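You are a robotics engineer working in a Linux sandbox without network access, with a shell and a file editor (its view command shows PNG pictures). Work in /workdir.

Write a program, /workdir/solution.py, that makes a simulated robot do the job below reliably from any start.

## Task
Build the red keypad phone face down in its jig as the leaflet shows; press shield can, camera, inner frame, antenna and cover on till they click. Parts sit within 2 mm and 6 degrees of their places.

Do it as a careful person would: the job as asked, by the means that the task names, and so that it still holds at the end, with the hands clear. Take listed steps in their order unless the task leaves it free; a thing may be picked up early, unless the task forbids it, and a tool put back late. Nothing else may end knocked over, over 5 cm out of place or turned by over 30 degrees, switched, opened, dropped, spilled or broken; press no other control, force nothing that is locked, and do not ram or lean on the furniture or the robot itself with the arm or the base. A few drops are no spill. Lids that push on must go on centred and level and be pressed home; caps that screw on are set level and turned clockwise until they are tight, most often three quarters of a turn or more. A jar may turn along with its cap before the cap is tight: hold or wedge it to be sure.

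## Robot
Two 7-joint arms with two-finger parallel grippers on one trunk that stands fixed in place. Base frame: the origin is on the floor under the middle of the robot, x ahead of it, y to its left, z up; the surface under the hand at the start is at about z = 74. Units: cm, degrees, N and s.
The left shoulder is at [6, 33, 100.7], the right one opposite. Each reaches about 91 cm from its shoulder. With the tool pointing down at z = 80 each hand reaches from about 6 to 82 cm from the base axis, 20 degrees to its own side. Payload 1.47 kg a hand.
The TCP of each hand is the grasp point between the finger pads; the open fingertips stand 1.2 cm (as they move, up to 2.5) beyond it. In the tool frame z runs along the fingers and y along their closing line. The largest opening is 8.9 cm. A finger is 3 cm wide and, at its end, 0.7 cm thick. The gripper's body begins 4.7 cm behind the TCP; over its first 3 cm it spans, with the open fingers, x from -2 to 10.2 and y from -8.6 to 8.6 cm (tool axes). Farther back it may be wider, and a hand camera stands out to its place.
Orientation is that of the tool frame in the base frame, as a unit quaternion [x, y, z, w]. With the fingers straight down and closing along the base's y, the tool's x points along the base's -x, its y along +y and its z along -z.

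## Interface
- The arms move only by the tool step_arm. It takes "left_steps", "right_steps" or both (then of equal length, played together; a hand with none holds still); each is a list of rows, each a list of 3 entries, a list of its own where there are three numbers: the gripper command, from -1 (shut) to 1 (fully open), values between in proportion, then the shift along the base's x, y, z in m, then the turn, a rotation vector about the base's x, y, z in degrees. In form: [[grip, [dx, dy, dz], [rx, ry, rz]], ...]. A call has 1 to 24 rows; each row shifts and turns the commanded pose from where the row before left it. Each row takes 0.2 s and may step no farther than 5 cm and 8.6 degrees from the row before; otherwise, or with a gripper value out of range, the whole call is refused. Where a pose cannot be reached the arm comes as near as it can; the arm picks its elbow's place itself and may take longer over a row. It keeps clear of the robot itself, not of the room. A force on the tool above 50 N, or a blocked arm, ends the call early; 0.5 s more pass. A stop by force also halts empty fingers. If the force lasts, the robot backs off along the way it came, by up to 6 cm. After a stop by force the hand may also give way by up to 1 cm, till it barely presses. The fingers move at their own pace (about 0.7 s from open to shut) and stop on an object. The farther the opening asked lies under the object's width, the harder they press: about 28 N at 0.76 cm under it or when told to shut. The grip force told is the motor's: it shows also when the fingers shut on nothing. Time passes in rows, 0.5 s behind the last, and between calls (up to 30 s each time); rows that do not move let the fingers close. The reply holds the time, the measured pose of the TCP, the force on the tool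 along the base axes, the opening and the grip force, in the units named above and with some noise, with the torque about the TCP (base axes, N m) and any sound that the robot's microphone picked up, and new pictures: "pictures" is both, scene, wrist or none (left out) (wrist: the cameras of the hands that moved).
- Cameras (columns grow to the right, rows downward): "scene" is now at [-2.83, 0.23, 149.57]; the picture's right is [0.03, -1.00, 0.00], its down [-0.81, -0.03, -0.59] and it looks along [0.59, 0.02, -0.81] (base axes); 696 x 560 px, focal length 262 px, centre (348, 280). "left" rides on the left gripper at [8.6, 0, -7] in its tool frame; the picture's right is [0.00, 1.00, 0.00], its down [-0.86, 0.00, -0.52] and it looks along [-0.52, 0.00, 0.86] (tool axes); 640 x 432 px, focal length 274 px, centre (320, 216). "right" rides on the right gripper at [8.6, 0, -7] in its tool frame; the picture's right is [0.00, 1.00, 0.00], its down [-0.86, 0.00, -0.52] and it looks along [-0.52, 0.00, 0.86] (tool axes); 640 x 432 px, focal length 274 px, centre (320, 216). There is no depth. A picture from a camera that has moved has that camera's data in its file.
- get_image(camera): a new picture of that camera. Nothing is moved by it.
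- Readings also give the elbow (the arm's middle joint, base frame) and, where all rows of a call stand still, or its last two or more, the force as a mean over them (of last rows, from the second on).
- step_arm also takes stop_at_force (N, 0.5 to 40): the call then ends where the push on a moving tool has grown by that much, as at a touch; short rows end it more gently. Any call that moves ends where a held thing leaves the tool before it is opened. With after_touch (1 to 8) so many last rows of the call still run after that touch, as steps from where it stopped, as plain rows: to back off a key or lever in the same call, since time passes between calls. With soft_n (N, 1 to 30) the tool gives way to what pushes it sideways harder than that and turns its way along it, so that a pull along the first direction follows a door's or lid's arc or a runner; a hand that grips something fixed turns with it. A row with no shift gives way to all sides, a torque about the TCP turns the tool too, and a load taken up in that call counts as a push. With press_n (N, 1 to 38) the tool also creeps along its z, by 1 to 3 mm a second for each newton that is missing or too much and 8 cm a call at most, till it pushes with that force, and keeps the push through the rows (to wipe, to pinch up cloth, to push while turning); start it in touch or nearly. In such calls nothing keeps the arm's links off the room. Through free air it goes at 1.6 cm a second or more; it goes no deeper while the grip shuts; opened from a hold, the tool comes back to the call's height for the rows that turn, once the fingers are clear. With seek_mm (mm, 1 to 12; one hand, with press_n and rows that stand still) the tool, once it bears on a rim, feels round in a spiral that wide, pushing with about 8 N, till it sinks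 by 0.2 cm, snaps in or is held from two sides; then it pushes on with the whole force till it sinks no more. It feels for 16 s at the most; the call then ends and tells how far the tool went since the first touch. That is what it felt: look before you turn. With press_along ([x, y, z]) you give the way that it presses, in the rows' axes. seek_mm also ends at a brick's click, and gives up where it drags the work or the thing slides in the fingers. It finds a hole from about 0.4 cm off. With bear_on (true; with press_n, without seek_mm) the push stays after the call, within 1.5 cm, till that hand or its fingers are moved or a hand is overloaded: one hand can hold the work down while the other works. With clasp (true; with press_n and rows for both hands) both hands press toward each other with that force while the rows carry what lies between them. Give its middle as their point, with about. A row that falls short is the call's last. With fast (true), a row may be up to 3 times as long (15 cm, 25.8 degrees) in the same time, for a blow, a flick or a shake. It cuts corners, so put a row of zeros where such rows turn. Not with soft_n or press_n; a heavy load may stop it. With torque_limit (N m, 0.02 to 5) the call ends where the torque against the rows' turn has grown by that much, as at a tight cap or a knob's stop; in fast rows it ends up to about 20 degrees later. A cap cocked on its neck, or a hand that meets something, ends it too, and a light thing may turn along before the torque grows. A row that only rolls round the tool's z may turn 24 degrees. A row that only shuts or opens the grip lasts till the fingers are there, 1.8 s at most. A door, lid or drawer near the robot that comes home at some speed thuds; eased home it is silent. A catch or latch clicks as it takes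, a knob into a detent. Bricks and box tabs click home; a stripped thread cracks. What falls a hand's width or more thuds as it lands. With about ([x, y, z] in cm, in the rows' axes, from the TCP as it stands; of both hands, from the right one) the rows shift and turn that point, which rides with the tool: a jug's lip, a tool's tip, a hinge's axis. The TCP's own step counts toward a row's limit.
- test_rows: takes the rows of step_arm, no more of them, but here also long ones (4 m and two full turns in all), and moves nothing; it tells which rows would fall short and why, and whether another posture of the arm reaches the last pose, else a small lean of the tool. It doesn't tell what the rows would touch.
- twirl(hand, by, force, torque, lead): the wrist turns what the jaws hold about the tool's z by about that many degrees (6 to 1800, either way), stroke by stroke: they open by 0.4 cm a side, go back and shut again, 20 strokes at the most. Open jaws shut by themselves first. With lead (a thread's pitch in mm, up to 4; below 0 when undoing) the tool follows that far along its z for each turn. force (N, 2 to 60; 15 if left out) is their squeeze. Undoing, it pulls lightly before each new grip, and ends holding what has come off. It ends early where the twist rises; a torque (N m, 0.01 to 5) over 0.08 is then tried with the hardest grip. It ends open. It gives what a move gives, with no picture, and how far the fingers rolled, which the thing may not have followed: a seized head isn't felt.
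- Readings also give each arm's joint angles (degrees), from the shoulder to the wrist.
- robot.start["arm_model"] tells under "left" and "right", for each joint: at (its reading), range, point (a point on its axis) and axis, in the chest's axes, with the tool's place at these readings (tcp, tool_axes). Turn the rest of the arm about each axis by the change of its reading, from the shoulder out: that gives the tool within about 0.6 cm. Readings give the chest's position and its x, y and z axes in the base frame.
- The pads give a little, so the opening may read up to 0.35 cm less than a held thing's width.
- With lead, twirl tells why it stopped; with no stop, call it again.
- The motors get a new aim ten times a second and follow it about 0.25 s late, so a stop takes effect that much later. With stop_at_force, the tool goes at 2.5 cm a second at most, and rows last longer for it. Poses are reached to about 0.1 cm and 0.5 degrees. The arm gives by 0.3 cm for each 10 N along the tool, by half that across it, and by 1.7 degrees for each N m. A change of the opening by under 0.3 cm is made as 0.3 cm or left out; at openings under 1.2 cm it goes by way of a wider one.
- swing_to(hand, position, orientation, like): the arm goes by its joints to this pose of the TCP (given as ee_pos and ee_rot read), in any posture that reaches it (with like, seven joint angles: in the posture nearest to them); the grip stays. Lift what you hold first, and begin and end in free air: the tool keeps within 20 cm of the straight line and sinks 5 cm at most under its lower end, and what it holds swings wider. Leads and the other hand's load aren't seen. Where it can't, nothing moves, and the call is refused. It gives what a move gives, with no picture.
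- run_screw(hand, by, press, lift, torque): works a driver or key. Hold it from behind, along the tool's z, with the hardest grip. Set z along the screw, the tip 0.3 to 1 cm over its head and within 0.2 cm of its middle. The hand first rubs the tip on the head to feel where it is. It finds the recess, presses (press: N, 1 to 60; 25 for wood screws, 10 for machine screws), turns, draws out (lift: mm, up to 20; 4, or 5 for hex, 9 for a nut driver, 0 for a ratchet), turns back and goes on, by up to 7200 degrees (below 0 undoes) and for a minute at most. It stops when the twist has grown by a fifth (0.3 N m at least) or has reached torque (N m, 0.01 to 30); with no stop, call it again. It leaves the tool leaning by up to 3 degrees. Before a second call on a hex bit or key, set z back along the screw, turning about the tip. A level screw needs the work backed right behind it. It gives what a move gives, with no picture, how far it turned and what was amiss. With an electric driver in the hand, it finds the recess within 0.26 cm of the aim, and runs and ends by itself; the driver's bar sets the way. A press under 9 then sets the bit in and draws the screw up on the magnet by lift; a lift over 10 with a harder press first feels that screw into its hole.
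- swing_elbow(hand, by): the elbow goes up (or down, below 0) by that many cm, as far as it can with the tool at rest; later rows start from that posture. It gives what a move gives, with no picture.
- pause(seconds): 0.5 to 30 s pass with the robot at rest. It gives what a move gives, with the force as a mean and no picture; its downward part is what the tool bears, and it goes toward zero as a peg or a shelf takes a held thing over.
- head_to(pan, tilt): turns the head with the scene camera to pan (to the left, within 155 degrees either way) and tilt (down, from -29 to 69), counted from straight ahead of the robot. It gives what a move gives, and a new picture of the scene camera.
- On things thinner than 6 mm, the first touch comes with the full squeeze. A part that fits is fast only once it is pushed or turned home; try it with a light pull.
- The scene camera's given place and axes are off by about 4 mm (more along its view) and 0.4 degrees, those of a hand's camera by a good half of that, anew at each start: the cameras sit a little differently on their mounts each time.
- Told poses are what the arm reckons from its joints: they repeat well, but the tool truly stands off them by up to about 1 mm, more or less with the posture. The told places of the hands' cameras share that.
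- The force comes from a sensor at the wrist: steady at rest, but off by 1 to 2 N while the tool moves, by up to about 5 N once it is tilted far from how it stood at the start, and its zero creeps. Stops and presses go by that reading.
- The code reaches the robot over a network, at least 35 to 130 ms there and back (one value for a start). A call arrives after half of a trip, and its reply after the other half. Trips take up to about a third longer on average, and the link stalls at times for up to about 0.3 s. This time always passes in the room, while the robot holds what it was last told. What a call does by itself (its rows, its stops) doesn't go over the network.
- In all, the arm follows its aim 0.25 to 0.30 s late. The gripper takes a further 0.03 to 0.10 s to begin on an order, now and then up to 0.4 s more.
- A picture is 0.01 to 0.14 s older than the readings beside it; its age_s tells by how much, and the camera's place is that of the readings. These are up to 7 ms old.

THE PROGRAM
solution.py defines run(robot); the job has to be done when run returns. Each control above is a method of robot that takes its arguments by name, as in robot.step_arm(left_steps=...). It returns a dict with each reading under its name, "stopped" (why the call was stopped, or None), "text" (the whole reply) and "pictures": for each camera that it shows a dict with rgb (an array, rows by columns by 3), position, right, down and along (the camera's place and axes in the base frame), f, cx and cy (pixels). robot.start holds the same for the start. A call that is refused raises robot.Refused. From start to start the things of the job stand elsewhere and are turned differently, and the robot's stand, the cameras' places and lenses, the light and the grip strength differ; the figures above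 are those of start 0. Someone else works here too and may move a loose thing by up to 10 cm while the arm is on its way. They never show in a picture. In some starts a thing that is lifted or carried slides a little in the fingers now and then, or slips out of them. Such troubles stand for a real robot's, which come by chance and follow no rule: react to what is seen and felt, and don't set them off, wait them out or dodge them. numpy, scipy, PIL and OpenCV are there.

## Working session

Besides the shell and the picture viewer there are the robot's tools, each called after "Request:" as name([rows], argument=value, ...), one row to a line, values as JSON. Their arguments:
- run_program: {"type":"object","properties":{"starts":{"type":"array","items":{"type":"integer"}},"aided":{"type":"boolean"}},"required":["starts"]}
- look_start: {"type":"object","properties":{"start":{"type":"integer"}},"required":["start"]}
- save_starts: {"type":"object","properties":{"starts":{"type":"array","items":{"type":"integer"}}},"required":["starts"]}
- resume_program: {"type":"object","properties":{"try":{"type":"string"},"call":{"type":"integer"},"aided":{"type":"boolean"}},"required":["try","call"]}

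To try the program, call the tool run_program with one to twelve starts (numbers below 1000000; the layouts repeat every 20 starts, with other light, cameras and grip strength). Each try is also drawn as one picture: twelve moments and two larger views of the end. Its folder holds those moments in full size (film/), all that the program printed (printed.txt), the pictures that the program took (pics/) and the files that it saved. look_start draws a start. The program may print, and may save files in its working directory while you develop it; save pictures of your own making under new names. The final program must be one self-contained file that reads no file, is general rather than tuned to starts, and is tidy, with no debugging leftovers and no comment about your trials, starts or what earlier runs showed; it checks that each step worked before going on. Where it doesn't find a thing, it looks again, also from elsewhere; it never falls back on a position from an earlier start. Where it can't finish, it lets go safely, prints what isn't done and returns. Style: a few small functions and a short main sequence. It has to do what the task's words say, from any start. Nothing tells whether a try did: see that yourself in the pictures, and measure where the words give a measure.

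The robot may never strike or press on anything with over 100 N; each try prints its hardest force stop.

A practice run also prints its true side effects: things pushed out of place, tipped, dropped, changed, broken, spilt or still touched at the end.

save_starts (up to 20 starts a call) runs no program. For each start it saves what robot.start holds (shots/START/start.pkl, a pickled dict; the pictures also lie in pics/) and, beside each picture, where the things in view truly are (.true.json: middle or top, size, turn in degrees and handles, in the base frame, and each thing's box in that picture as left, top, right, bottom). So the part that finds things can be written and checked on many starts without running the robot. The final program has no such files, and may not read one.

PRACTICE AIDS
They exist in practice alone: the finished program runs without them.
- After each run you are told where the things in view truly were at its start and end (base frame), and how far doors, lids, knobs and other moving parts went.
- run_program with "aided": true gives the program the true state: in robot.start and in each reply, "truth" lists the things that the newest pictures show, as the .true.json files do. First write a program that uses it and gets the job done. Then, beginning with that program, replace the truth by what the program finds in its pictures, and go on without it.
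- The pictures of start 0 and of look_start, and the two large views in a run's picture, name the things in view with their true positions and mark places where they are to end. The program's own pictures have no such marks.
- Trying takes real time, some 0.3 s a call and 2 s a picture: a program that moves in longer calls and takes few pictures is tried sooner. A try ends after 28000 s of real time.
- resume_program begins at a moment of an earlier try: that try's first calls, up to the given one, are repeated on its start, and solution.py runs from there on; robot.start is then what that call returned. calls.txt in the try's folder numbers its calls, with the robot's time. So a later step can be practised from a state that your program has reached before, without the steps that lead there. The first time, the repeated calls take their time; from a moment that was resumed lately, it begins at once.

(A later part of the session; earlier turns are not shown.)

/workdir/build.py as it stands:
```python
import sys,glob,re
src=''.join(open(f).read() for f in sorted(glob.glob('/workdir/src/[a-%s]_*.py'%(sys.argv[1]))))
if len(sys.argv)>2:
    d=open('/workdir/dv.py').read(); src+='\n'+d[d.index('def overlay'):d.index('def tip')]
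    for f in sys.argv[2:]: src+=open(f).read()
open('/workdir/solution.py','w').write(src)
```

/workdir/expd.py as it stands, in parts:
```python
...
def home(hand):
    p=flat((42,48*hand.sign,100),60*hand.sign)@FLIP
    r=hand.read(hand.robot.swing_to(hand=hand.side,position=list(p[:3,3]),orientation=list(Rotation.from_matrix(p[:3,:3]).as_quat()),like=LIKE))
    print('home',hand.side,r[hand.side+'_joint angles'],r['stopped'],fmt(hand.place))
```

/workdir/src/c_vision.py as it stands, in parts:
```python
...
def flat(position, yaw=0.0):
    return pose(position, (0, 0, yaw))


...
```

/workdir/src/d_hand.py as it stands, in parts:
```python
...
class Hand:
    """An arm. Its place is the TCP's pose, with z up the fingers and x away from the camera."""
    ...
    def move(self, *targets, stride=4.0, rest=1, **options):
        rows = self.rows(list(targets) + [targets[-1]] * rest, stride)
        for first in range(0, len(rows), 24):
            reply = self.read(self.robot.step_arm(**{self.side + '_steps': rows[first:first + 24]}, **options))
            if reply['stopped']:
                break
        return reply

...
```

```bash
cd /workdir && cat ld.py t4.py t5.py sm.py truth.py exp4.py; sed -n '/def overlay/,/def tip/p' dv.py; ls v | head -50; ls runs/011_start1 | head -100; cat runs/011_start1/printed.txt | cut -c1-170 | head -150
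```

```text
import glob,json,pickle,copy
for f in sorted(glob.glob('/workdir/src/[abcd]_*.py')): exec(compile(open(f).read(),f,'exec'))
d=open('/workdir/dv.py').read(); exec(d[d.index('np.set_print'):d.index('def tip')])
def fmt(P): return '%s turn %s'%(P[:3,3],turn_of(P).round(2))
CAM=np.eye(4); CAM[:3,3]=(-8.6,0,7); CAM[:3,:3]=np.c_[(0,1,0),(.857,0,.515),(.515,0,-.857)]
def picture(f):
    p=json.load(open(f)); p['rgb']=cv2.imread(f[:-5]+'.png')[...,::-1]; return p
def blinds(place,gap):
    tip, half = finger_length(gap), gap / 2
    b = [(place, np.array([-3, -9, 4.5]), np.array([3, 9, 20]))]
    for side in (place, place @ flat((0, 0, 0), 180)):
        b += [(side, np.array([-1.6, half - 0.1, -tip - 0.1]), np.array([1.6, half + 0.9, 3])),
                   (side, np.array([-1.6, half, 1.5 - tip]), np.array([1.6, half + 1.6, 6])),
                   (side, np.array([-1.8, half - 1, 4 - tip]), np.array([1.8, 9, 6]))]
    return b
def view(f,gap=8.9,mount=np.eye(4)):
    v=View(picture(f),mount); v.hand=v.told@inv(CAM); v.blinds=blinds(v.hand,gap); v.file=f; return v
def files(run,side): return [f for f in sorted(glob.glob(f'/workdir/runs/{run}/pics/*_{side}.json')) if not f.split('/')[-1].startswith('000')]
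exec(open('ld.py').read()); exec(open('expc.py').read().split('# name')[0])
import time,sys
for st in eval(sys.argv[1]):
    D=pickle.load(open(f'runs/011_start{st}/survey.pkl','rb')); views=[]
    for p in D['pics'].values():
        v=View(p); v.blinds=blinds(v.told@inv(CAM),8.9); views.append(v)
    T={t['name']:t for t in D['truth']}; mid=np.array(T['red face shell']['centre'])-(4,0,0); print('start',st); t0=time.time()
    for n,S in SHAPES.items():
        mid[2]=75.1-S.low[2]; r=sightings(S,views,mid,42); t=T[TRUE[n]]
        d=[np.linalg.norm(p[:2,3]-t['centre'][:2]) for s,p in r]; k=int(np.argmin(d)) if d else -1
        if k<0 or d[k]>1.5: print('  MISS',n,[round(float(s),2) for s,p in r[:3]]); continue
        oth=[(s,p) for i,(s,p) in enumerate(r) if i!=k]
        print('  %s:%d %.2f/%.2f d%.1f y%d'%(n[:6],k,r[k][0],oth[0][0] if oth else 0,d[k],(yaw_of(r[k][1])-t['yaw']-90+(S.symmetry or 1)/2)%(S.symmetry or 1)-(S.symmetry or 1)/2),end=';')
    print(round(time.time()-t0))
exec(open('ld.py').read())
rows=[]
for st in (1,12,18):
    D=pickle.load(open(f'runs/011_start{st}/survey.pkl','rb')); ims=[]
    T={t['name']:t for t in D['truth']}; mid=np.array(T['red face shell']['centre'])-(4,0,0); mid[2]=75.5
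    for k,p in D['pics'].items():
        v=View(p); v.blinds=blinds(v.told@inv(CAM),8.9)
        pts=np.stack(np.meshgrid(np.arange(22,-22,-.125),np.arange(40,-40,-.125),[0.],indexing='ij'),-1)[:,:,0]+mid
        im=v.sample(v.project(pts)); im[~v.sees(pts)]*=.3; ims.append(im)
    rows.append(np.hstack([np.hstack([ims[0][:,:360],ims[2][:,280:]]),np.hstack([ims[1][:,:360],ims[3][:,280:]])]))
save('a',np.vstack(rows))
import sys,re,glob
pat=sys.argv[2] if len(sys.argv)>2 else '.'
for f in sorted(glob.glob('/workdir/runs/%s*/printed.txt'%sys.argv[1])):
    print('#',f.split('/')[-2])
    for l in open(f):
        if re.search(pat,l):
            l=re.sub(r"'stops so far[^']*'",'',l.rstrip()); l=re.sub(r'(\d\.\d\d)\d+',r'\1',l); l=re.sub(r'\s+',' ',l).replace('[ ','[').replace(' ]',']').replace(' turn ','t').replace(' []','').replace('0.','.')
            print(l[:170])
import json,glob,sys
def things(s):
    d={}
    for f in glob.glob(f'shots/{s}/pics/*.true.json'):
        for t in json.load(open(f))['things']: d[t['name']]=t
    return d
if __name__=='__main__':
  for s in range(20):
    print('==',s)
    for n,t in sorted(things(s).items()):
        print('  %-22s'%n,t['centre'],t['size'],t['yaw'],t['tilt'],t['foot_top_z'], {k:v for k,v in t.items() if k not in('name','centre','size','yaw','tilt','foot_top_z','box')} or '')

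def run(robot):
    L,R=Hand(robot,'left'),Hand(robot,'right'); sh=rough(robot,'shell')
    home(L); home(R); hand=R
    travel(R,flat(sh[:3,3]+(0,-4,12))); sh=calibrate(R,raised(sh,-.35))
    rng=np.random.default_rng(int(robot.start['left_ee_pos'][0]*100))
    for name in ('shield can','keymat','loudspeaker','antenna'):
        S=SHAPES[name]; P=rough(robot,name); width=S.size[1]; rnd=name=='loudspeaker'; print('=====',name)
        for depth,dy in ((.45,0),(.45,.12),(.45,-.12),(.7,.12),(.7,-.12)):
            hand.opening=WIDEST; G=flat((0,0,finger_length(width)-depth))
            views=stereo(hand,hover(P@G,3),False)
            P,q,_=fit(S,P,views,(.5,.5,.3,0,0,0 if rnd else 4),span=10)
            if q<.6: print('lost',q); break
            def state(tag):
                v=hand.look(); v.hand=hand.place
                H1,q,_=fit(S,H,in_hand([v]),(.2,.2,.03,4,4,0 if rnd else 1),span=4); e=inv(H)@H1
                print('   %-8s'%tag,'gap %.2f'%hand.gap,fmt(e),'%.2f'%q,'hand',(hand.place-h0)[:3,3]); show(name+tag,S,H1,in_hand([v]))
            hand.opening=width+.8; hand.move(raised(P@G,1.2),rest=2); hand.settle(P@G@flat((0,dy,0)),.03,4)
            H=inv(hand.place)@P; h0=hand.place; print('try',depth,dy,fmt(P),hand.robot.pause(seconds=.5)['right_joint angles'])
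            state('before')
            r=hand.grip(width-.8); state('shut')
            r=hand.grip(width+.35); state('eased')
            r=hand.grip(width-.8); state('again')
            hand.move(raised(hand.place,1.5),stride=1); state('lifted')
            hand.move(raised(h0,.05),stride=.5); hand.grip(width+.5); hand.move(raised(hand.place,2))
    home(R)
def overlay(shape,place,view,size=450,margin=8):
    pts,px,nr,num=visible_edges(shape,place,view)
    allpx=view.project(apply(place,shape.points)); allpx=np.clip(allpx,0,[640,432])
    lo=allpx.min(0)-margin; hi=allpx.max(0)+margin; s=size/(hi-lo).max(); c=(lo+hi)/2
    M=np.array([[-s,0,size/2+s*c[0]],[0,-s,size/2+s*c[1]]])
    im=cv2.warpAffine(np.clip(view.rgb,0,255).astype('uint8'),M,(size,size),flags=cv2.INTER_CUBIC)
    if len(pts):
      _,tg,nr,w,_=match_edges(shape,place,view,1.5)
      for p,t,ww in zip(px,tg,w):
        q=M@np.r_[p,1]; ok=ww>.1 and np.linalg.norm(t-p)<.7
        cv2.circle(im,(int(q[0]*16),int(q[1]*16)),14,(0,255,0) if ok else (255,0,255),-1,cv2.LINE_AA,4)
    return im
def grid(ims,n):
    ims=list(ims); ims+=[np.zeros_like(ims[0])]*(-len(ims)%n)
    return np.vstack([np.hstack(ims[i:i+n]) for i in range(0,len(ims),n)])
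def tip(gap): return np.interp(gap,[0,1.2,2,3,4,5,5.6,7,8.9],[2.48,2.54,2.55,2.52,2.45,2.33,2.24,1.92,1.25])
a.png
b.png
left.png
right.png
calls.txt
film
film.png
o01_held_keymat.png
o02_base_keymat.png
o03_DROP_keymat.png
o04_RUBBED_keymat.png
o05_held_screen.png
o06_base_screen.png
o07_DROP_screen.png
o08_RUBBED_screen.png
o09_held_earpiece.png
o10_base_earpiece.png
o11_DROP_earpiece.png
o12_RUBBED_earpiece.png
o13_held_main_board.png
o14_base_main_board.png
o15_DROP_main_board.png
o16_RUBBED_main_board.png
o17_held_shield_can.png
o18_base_shield_can.png
o19_DROP_shield_can.png
o20_RUBBED_shield_can.png
o21_PRESSED_shield_can.png
o22_held_camera.png
o23_base_camera.png
o24_DROP_camera.png
o25_RUBBED_camera.png
o26_PRESSED_camera.png
o27_held_sim_card.png
o28_base_sim_card.png
o29_DROP_sim_card.png
o30_RUBBED_sim_card.png
o31_held_motor.png
o32_base_motor.png
o33_DROP_motor.png
o34_RUBBED_motor.png
o35_held_inner_frame.png
o36_base_inner_frame.png
o37_DROP_inner_frame.png
o38_RUBBED_inner_frame.png
o39_PRESSED_inner_frame.png
o40_held_antenna.png
o41_base_antenna.png
o42_DROP_antenna.png
o43_RUBBED_antenna.png
o44_PRESSED_antenna.png
o45_held_loudspeaker.png
o46_base_loudspeaker.png
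o47_DROP_loudspeaker.png
o48_RUBBED_loudspeaker.png
o49_held_battery.png
o50_base_battery.png
o51_DROP_battery.png
o52_RUBBED_battery.png
o53_held_cover.png
o54_base_cover.png
o55_DROP_cover.png
o56_RUBBED_cover.png
o57_PRESSED_cover.png
pics
printed.txt
solution.py
survey.pkl
cal [54.107 -0.929 75.22 ] turn [ 0.    0.   -0.61] 0.644789713367265 mount [0.307 0.16  0.229] turn [ 1.13 -0.98  0.08]
touch [] 4.55 [-1.3, -0.9, 4.3] dz 0.196 floor 75.416
touch [] 4.55 [0.4, -0.8, 4.3] dz 0.186 floor 75.406
touch [] 0.0 [-1.4, -1.3, 4.2] dz 0.140 floor 75.360
cal [53.979 -1.014 75.856] turn [0.   0.   0.09] 0.8566058002148228 mount [ 0.052 -0.089 -0.042] turn [-0.5  -0.06  0.01]
touch [] 4.61 [-0.8, -0.3, 4.2] dz -0.553 floor 75.303
touch [] 4.64 [-1.1, -0.5, 4.7] dz -0.539 floor 75.317
touch [] 0.0 [0.1, 0.6, 4.1] dz -0.586 floor 75.270
===== keymat 122
found [ 43.032 -11.438  75.9  ] turn [ 0.    0.   -0.54] 0.91
gap 4.52 4.48 27.9 [-0.1, -0.1, -0.1] was [-0.015  0.04  -1.85 ] turn [ 0.23  0.23 -0.08]
held [0.025 0.079 0.041] turn [-0.11  0.62 -0.31] 0.97
held free [-0.008  0.081  0.082] turn [-0.07  0.9  -0.29] 0.98
base [-0.042 -0.023  0.098] turn [ 0.    0.   -0.44] 0.54
hover [ 0.039 -0.09   0.701] turn [-0.12  0.05  1.8 ] err [ 0.055 -0.081  0.   ] turn [0.   0.   1.77]
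open 4.88 [0.0, 0.1, -0.3] []
DROP [-0.017 -0.082  0.108] turn [-2.53 -0.22  1.12] 0.86 base [-0.073  0.009  0.037] turn [-0.4   1.37  0.38] 0.83
feel [ 0.014 -0.012 -0.089] [-0.4, -0.6, 3.2] []
rub [-0.026 -0.002 -0.199] [-2.6, -1.4, 4.8] []
RUBBED [ 0.025 -0.057  0.011] turn [-0.31 -0.25 -0.04] 0.82 base [-0.074  0.008  0.048] turn [-0.43  1.33  0.39] 0.83
===== screen 202
found [40.98  17.488 75.582] turn [0. 0. 0.] 0.99
gap 4.61 4.6 27.3 [0.9, -0.4, 0.2] was [-0.001 -0.01  -1.868] turn [  0.25  -0.25 -89.84]
held [-0.022  0.026  0.007] turn [ 0.39 -1.7  -0.21] 0.99
held free [-0.022  0.025  0.009] turn [ 0.38 -1.72 -0.22] 0.99
base [-0.019  0.04  -0.009] turn [ 0.    0.   -0.06] 0.88
hover [-0.076 -0.053  0.599] turn [0.09 0.25 1.38] err [-0.063 -0.057  0.   ] turn [0.  0.  1.5]
open 5.0 [0.5, -0.1, -0.2] []
DROP [-0.053 -0.021  0.159] turn [-0.92  2.99  1.38] 0.95 base [ 0.007 -0.021  0.033] turn [0.17 0.02 0.01] 0.83
feel [0.039 0.014 0.159] [-0.9, 1.3, 4.8] []
rub [-0.011 -0.016 -0.021] [1.1, 0.0, 3.8] []
RUBBED [-0.047 -0.031  0.026] turn [-0.39 -0.05 -0.01] 0.95 base [ 0.008 -0.037  0.028] turn [ 0.24  0.02 -0.01] 0.83
===== earpiece 297
found [ 52.058 -19.408  75.713] turn [0.   0.   0.09] 0.85
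gap 1.6 1.59 17.8 [-0.1, 0.3, 0.1] was [-0.046 -0.003 -2.187] turn [ 0.11  0.11 -0.36]
held [0.201 0.129 0.009] turn [-1.83  0.56 -0.56] 0.98
held free [0.127 0.135 0.093] turn [-2.5   1.21 -1.16] 0.99
base [-0.034  0.026  0.064] turn [0.   0.   0.25] 0.58
hover [-0.016 -0.133  0.525] turn [ 0.23 -0.02  1.15] err [-0.028 -0.121  0.   ] turn [0.   0.   1.34]
open 2.03 [0.3, 0.3, -0.3] []
DROP [-0.164 -0.239  0.209] turn [ 0.23 -0.71  3.19] 0.77 base [-0.069  0.05   0.203] turn [-1.34  1.1  -0.12] 0.65
feel [0.036 0.044 0.075] [-0.5, -0.6, 4.5] []
rub [-0.094 -0.036 -0.095] [-2.1, -0.5, 4.6] []
RUBBED [-0.021  0.007  0.039] turn [-1.16 -1.13 -0.09] 0.95 base [-0.065  0.042  0.189] turn [-1.24  1.15 -0.16] 0.62
===== main board 380
found [54.48  17.463 75.35 ] turn [0.   0.   0.01] 0.90
gap 5.0 5.0 27.5 [0.3, -0.3, -0.3] was [ 0.02   0.018 -1.83 ] turn [ 0.46 -0.   -0.1 ]
held [-0.032 -0.043 -0.017] turn [-1.96 -0.04  0.15] 0.89
held free [-0.031 -0.043 -0.02 ] turn [-1.97 -0.04  0.15] 0.89
base [ 0.003 -0.014  0.042] turn [0. 0. 0.] 0.68
down []
hover [-0.007  0.015  0.561] turn [0.1  0.07 0.31] err [0. 0. 0.] turn [0. 0. 0.]
open 5.36 [0.3, -0.5, -0.3] []
DROP [-0.044 -0.011  0.022] turn [-0.38  0.01  0.31] 0.87 base [ 0.016  0.018 -0.006] turn [-0.17 -0.05  0.08] 0.92
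feel [ 0.008 -0.012 -0.262] [-1.0, 1.0, 4.7] []
rub [-0.082 -0.012 -0.262] [0.7, -1.0, 3.1] []
RUBBED [-0.048 -0.021  0.035] turn [-0.36  0.39 -0.14] 0.85 base [ 0.037 -0.003 -0.031] turn [-0.14 -0.4   0.14] 0.95
===== shield can 475
found [ 59.043 -11.428  75.529] turn [ 0.    0.   -0.54] 0.85
gap 3.01 3.0 27.4 [0.4, 0.8, -0.3] was [ 0.003 -0.    -2.081] turn [-0.34 -0.   -0.2 ]
held [0.225 0.118 0.027] turn [ 8.88  0.38 -0.55] 0.95
held free [0.178 0.119 0.082] turn [ 9.18  0.75 -0.34] 0.94
base [-0.156 -0.082  0.22 ] turn [ 0.    0.   -0.01] 0.68
hover [-0.021 -0.094  0.599] turn [0.16 0.34 0.19] err [ 0.012 -0.073  0.   ] turn [0.   0.   0.19]
open 3.37 [0.2, 0.2, -0.4] []
DROP [-0.289 -0.266  0.082] turn [ 1.58 -4.03 -1.3 ] 0.88 base [ 0.007  0.011 -0.068] turn [0.26 1.44 0.06] 0.91
feel [ 0.02   0.029 -0.111] [-0.5, -0.5, 4.6] []
rub [-0.08  -0.081 -0.101] [-0.9, -0.6, 5.4] []
RUBBED [-0.397 -0.339  0.108] turn [ 1.86 -4.94 -1.19] 0.83 base [ 0.106  0.    -0.103] turn [-0.08  1.43 -0.01] 0.89
feel [ 0.08  -0.011 -0.101]
press 12 [ 0.1    0.009 -0.121] [-2.0, -1.5, 11.6] []
press 20 [ 0.1    0.069 -0.151] [-2.7, -3.3, 19.4] []
press 28 [ 0.11   0.099 -0.171] [-4.5, -4.9, 27.3] []
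press 35 [ 0.12   0.109 -0.261] [-6.4, -7.7, 33.8] []
up []
PRESSED [-0.465 -0.364  0.136] turn [ 2.16 -4.43 -2.34] 0.82 base [ 0.145  0.112 -0.126] turn [ 0.71  0.62 -0.13] 0.85
===== camera 613
found [ 56.129 -26.734  75.428] turn [ 0.    0.   29.13] 0.87
gap 1.21 1.185 20.9 [0.3, 0.1, -0.4] was [-0.012 -0.016 -2.102] turn [ 0.11 -0.03  0.17]
held [ 0.111  0.183 -0.003] turn [ 0.95 -4.91 -0.34] 0.60
held free [ 0.134  0.182 -0.041] turn [ 1.62 -8.22 -0.59] 0.58
base [-0.081  0.102  0.328] turn [ 0.    0.   -0.12] 0.68
hover [0.072 0.092 0.252] turn [ 0.14 -0.35  0.31] err [0.07  0.093 0.   ] turn [0.   0.   0.33]
open 1.6 [-0.1, 0.3, -0.3] []
DROP [0.041 0.013 0.118] turn [ 0.7  -0.37  1.15] 0.83 base [ 0.012  0.018 -0.02 ] turn [0.37 0.61 0.22] 0.75
feel [-0.017  0.048 -0.199] [-1.1, -1.0, 4.7] []
rub [-0.047  0.018 -0.199] [-2.2, 0.0, 4.2] []
RUBBED [ 0.088 -0.002  0.089] turn [ 0.22 -0.61 -1.01] 0.85 base [ 0.032  0.015 -0.054] turn [0.39 0.6  0.16] 0.76
feel [ 0.003  0.078 -0.199]
press 12 [ 0.023  0.108 -0.259] [-2.9, -1.4, 11.9] []
press 20 [ 0.023  0.158 -0.389] [-5.7, -3.9, 19.4] ['heard: snap']
up []
PRESSED [0.094 0.034 0.014] turn [-0.61 10.65 -1.43] 0.68 base [-0.034 -0.047  0.022] turn [0.17 1.37 0.12] 0.67
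===== sim card 706
found [ 44.483 -19.933  75.569] turn [ 0.    0.   -0.29] 0.94
gap 2.48 2.5 27.1 [-0.1, 0.1, -0.1] was [-0.006  0.017 -2.061] turn [-0.    0.23  0.17]
held [ 0.203 -0.042  0.002] turn [-0.05 -1.41 -0.14] 0.11
held free [ 0.175 -0.034  0.03 ] turn [-0.01 -2.19 -0.34] 0.13
base [-0.006  0.039  0.094] turn [ 0.    0.   -0.36] 0.53
hover [-0.101 -0.034  0.601] turn [0.18 0.42 1.56] err [-0.102 -0.063  0.   ] turn [0.   0.   1.64]
open 2.88 [0.0, 0.1, -0.4] []
DROP [-0.093  0.031  0.024] turn [-1.27  0.13 -0.16] 0.64 base [-0.099 -0.036  0.187] turn [-0.18  1.3   0.37] 0.75
feel [ 0.038  0.053 -0.215] [-1.0, -0.6, 4.7] []
rub [-0.112 -0.107 -0.205] [-0.7, -0.7, 4.6] []
RUBBED [-0.084  0.013  0.004] turn [-0.4   0.51  0.54] 0.63 base [-0.078 -0.038  0.183] turn [0.5  1.26 0.44] 0.77
===== motor 765
found [ 59.168 -19.405  76.126] turn [ 0.    0.   -0.29] 0.87
gap 1.51 1.5 20.4 [0.1, 0.1, -0.7] was [-0.6   -0.018 -2.08 ] turn [ 0.25  0.38 90.04]
held [ 0.175 -0.08   0.003] turn [-2.58 -3.23 -0.92] 0.93
held free [ 0.18  -0.031  0.06 ] turn [-3.03 -3.66 -0.94] 0.92
base [0.083 0.085 0.272] turn [0.   0.   0.24] 0.76
hover [-0.036  0.019  0.245] turn [-0.03 -0.09  1.66] err [-0.069 -0.     0.   ] turn [0.   0.   1.68]
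open 1.93 [0.1, 0.3, -0.5] []
DROP [-0.073  0.138  0.2  ] turn [ 2.06 -1.94  1.17] 0.88 base [-0.161 -0.054  0.032] turn [-0.45  1.21 -0.19] 0.70
feel [ 0.05   0.08  -0.053] [-0.9, -0.4, 3.7] []
rub [-0.04  -0.1   -0.043] [-0.6, -1.4, 6.1] []
RUBBED [-0.035 -0.008  0.041] turn [ 1.12  7.86 -1.22] 0.83 base [-0.155 -0.045  0.049] turn [-0.36  1.26 -0.12] 0.66
===== inner frame 830
found [54.482  8.986 75.002] turn [0.   0.   0.03] 1.00
gap 5.11 5.1 28.3 [0.4, 0.1, -0.4] was [ 0.039 -0.008 -1.858] turn [-0.11 -0.23 -0.08]
held [-0.011  0.002  0.029] turn [ 0.11 -0.16  0.31] 0.90
held free [-0.013  0.002  0.035] turn [ 0.12 -0.14  0.31] 0.89
base [0.039 0.025 0.082] turn [0.   0.   0.08] 0.87
down []
hover [ 0.055 -0.011  0.48 ] turn [-0.12 -0.27 -0.16] err [0. 0. 0.] turn [0. 0. 0.]
open 5.53 [0.4, 0.1, -0.5] []
DROP [-0.05   0.017  0.109] turn [ 0.19  0.   -0.32] 0.94 base [0. 0. 0.] turn [0. 0. 0.] 0.00
feel [ 0.102 -0.041  0.038] [-1.9, 1.3, 4.7] []
rub [ 0.012 -0.001  0.028] [-0.9, 1.0, 4.8] []
RUBBED [-0.061  0.005  0.127] turn [ 0.04  0.29 -0.21] 0.88 base [0. 0. 0.] turn [0. 0. 0.] 0.00
feel [ 0.042 -0.051  0.038]
press 12 [ 0.052 -0.061  0.028] [-5.4, 3.7, 12.1] []
press 20 [ 0.052 -0.071  0.008] [-9.2, 6.1, 19.5] []
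press 28 [ 0.052 -0.071 -0.032] [-13.2, 8.7, 28.6] ['heard: snap']
up ['heard: pop']
PRESSED [-0.058  0.02   0.105] turn [ 0.09 -0.03 -0.23] 0.95 base [0. 0. 0.] turn [0. 0. 0.] 0.00
===== antenna 968
found [ 59.036 -26.922  75.902] turn [ 0.    0.   -0.42] 0.89
gap 2.59 2.58 27.4 [0.3, 0.2, -0.6] was [-0.001  0.032 -2.098] turn [ 0.12 -0.34  0.04]
held [0.183 0.092 0.009] turn [ 0.55 -0.31 -0.37] 0.94
held free [0.12  0.104 0.081] turn [ 0.46  0.05 -0.44] 0.94
base [-0.133  0.016  0.376] turn [0.   0.   0.86] 0.64
hover [0.104 0.028 0.372] turn [-0.49 -0.09 -0.69] err [0.074 0.045 0.   ] turn [ 0.    0.   -0.68]
open 3.01 [0.0, 0.2, -0.8] []
DROP [-0.015  0.002  0.257] turn [-9.42 -3.97 -6.45] 0.87 base [0.093 0.001 0.082] turn [-0.27  1.49 -0.42] 0.77
feel [-0.026 -0.032 -0.267] [-1.2, -0.9, 4.4] []
rub [ 0.014  0.028 -0.257] [-1.2, -0.8, 4.5] []
RUBBED [ 0.012 -0.061  0.183] turn [-2.15 -4.86 -1.31] 0.86 base [0.013 0.063 0.103] turn [-0.53  1.15 -0.65] 0.83
feel [ 0.064  0.018 -0.257]
press 12 [ 0.074  0.068 -0.307] [-1.3, -2.8, 11.7] []
```

View /workdir/start0/pics/000_scene.png

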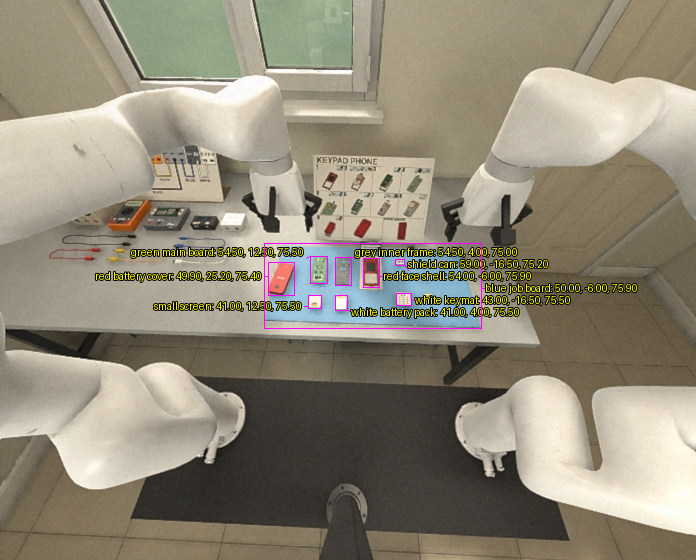

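View /workdir/v/a.png

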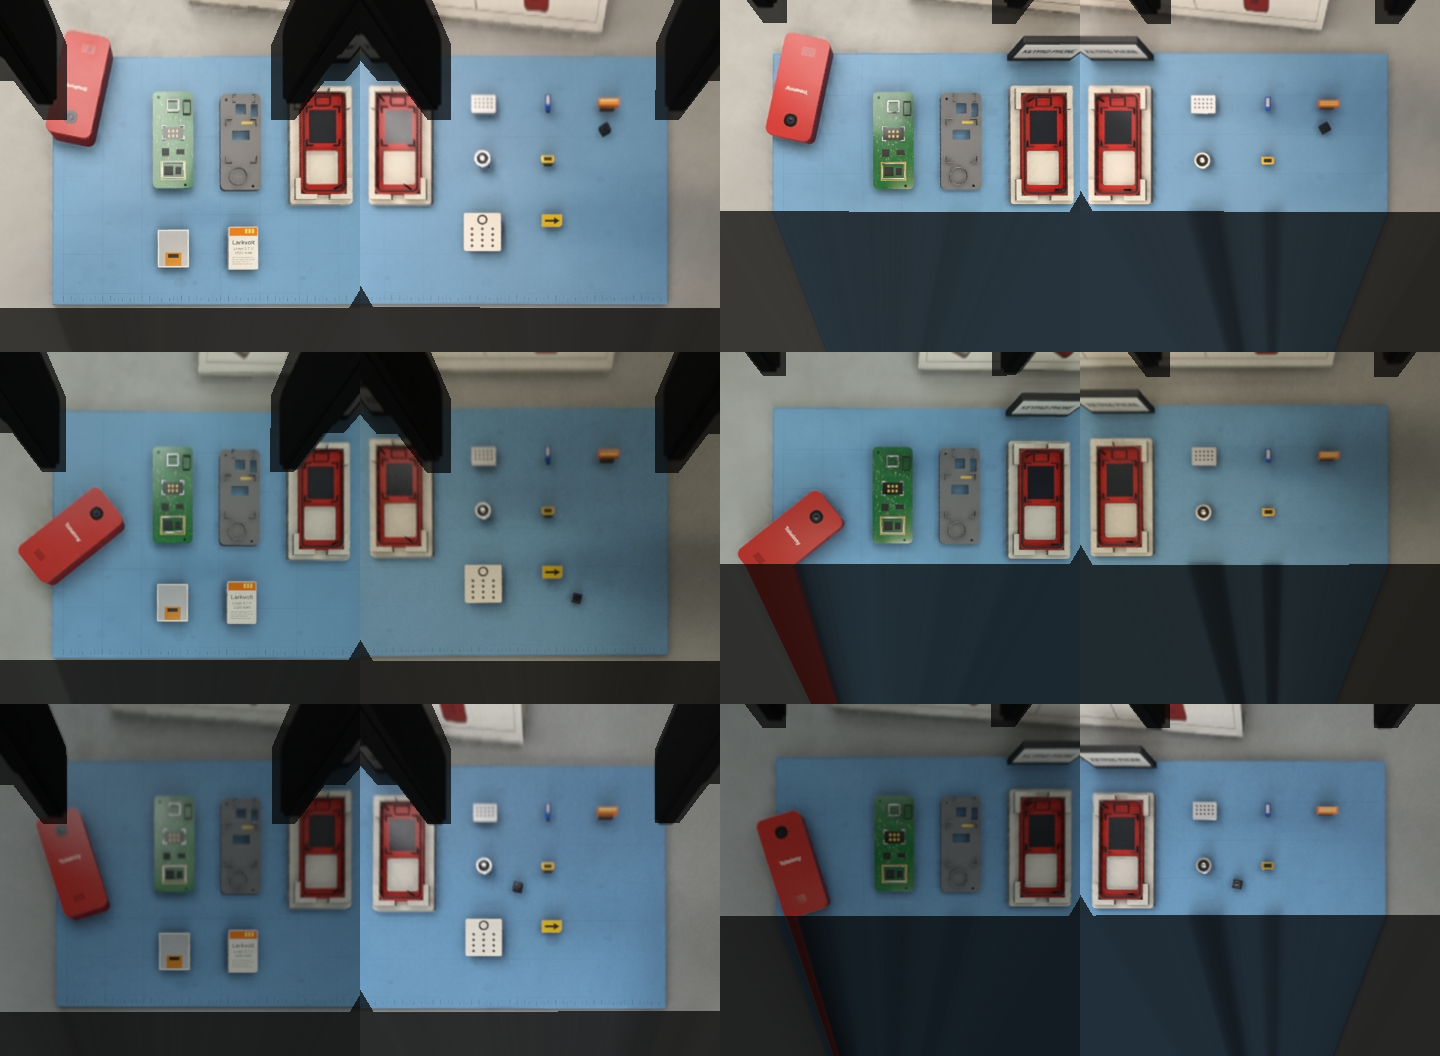

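```bash
cd /workdir && cat > exp5.py <<'EOF'

def run(robot):
    import pickle
    L,R=Hand(robot,'left'),Hand(robot,'right'); pics={}; truth={t['name']:t for t in robot.start['truth']}
    mat=truth['blue job board']['centre']
    home(L); home(R)
    r=robot.head_to(pan=0,tilt=50); scene=r['pictures']['scene']; truth.update({t['name']:t for t in r['truth']})
    for h in (L,R):
        for i,dx in enumerate((-6,6)):
            h.move(flat((min(mat[0]+dx,68),mat[1]+19*h.sign,93))); r=h.move(h.place,pictures='wrist'); pics[h.side,i]=r['pictures'][h.side]
            truth.update({t['name']:t for t in r['truth']})
        home(h)
    pickle.dump(dict(pics=pics,truth=list(truth.values()),scene=scene),open('survey.pkl','wb'))
EOF
sed -i "s/    print('home',hand.side.*$//" expd.py && python build.py d expc.py expd.py exp5.py && python -c "import solution"
```

```text
(no output)
```

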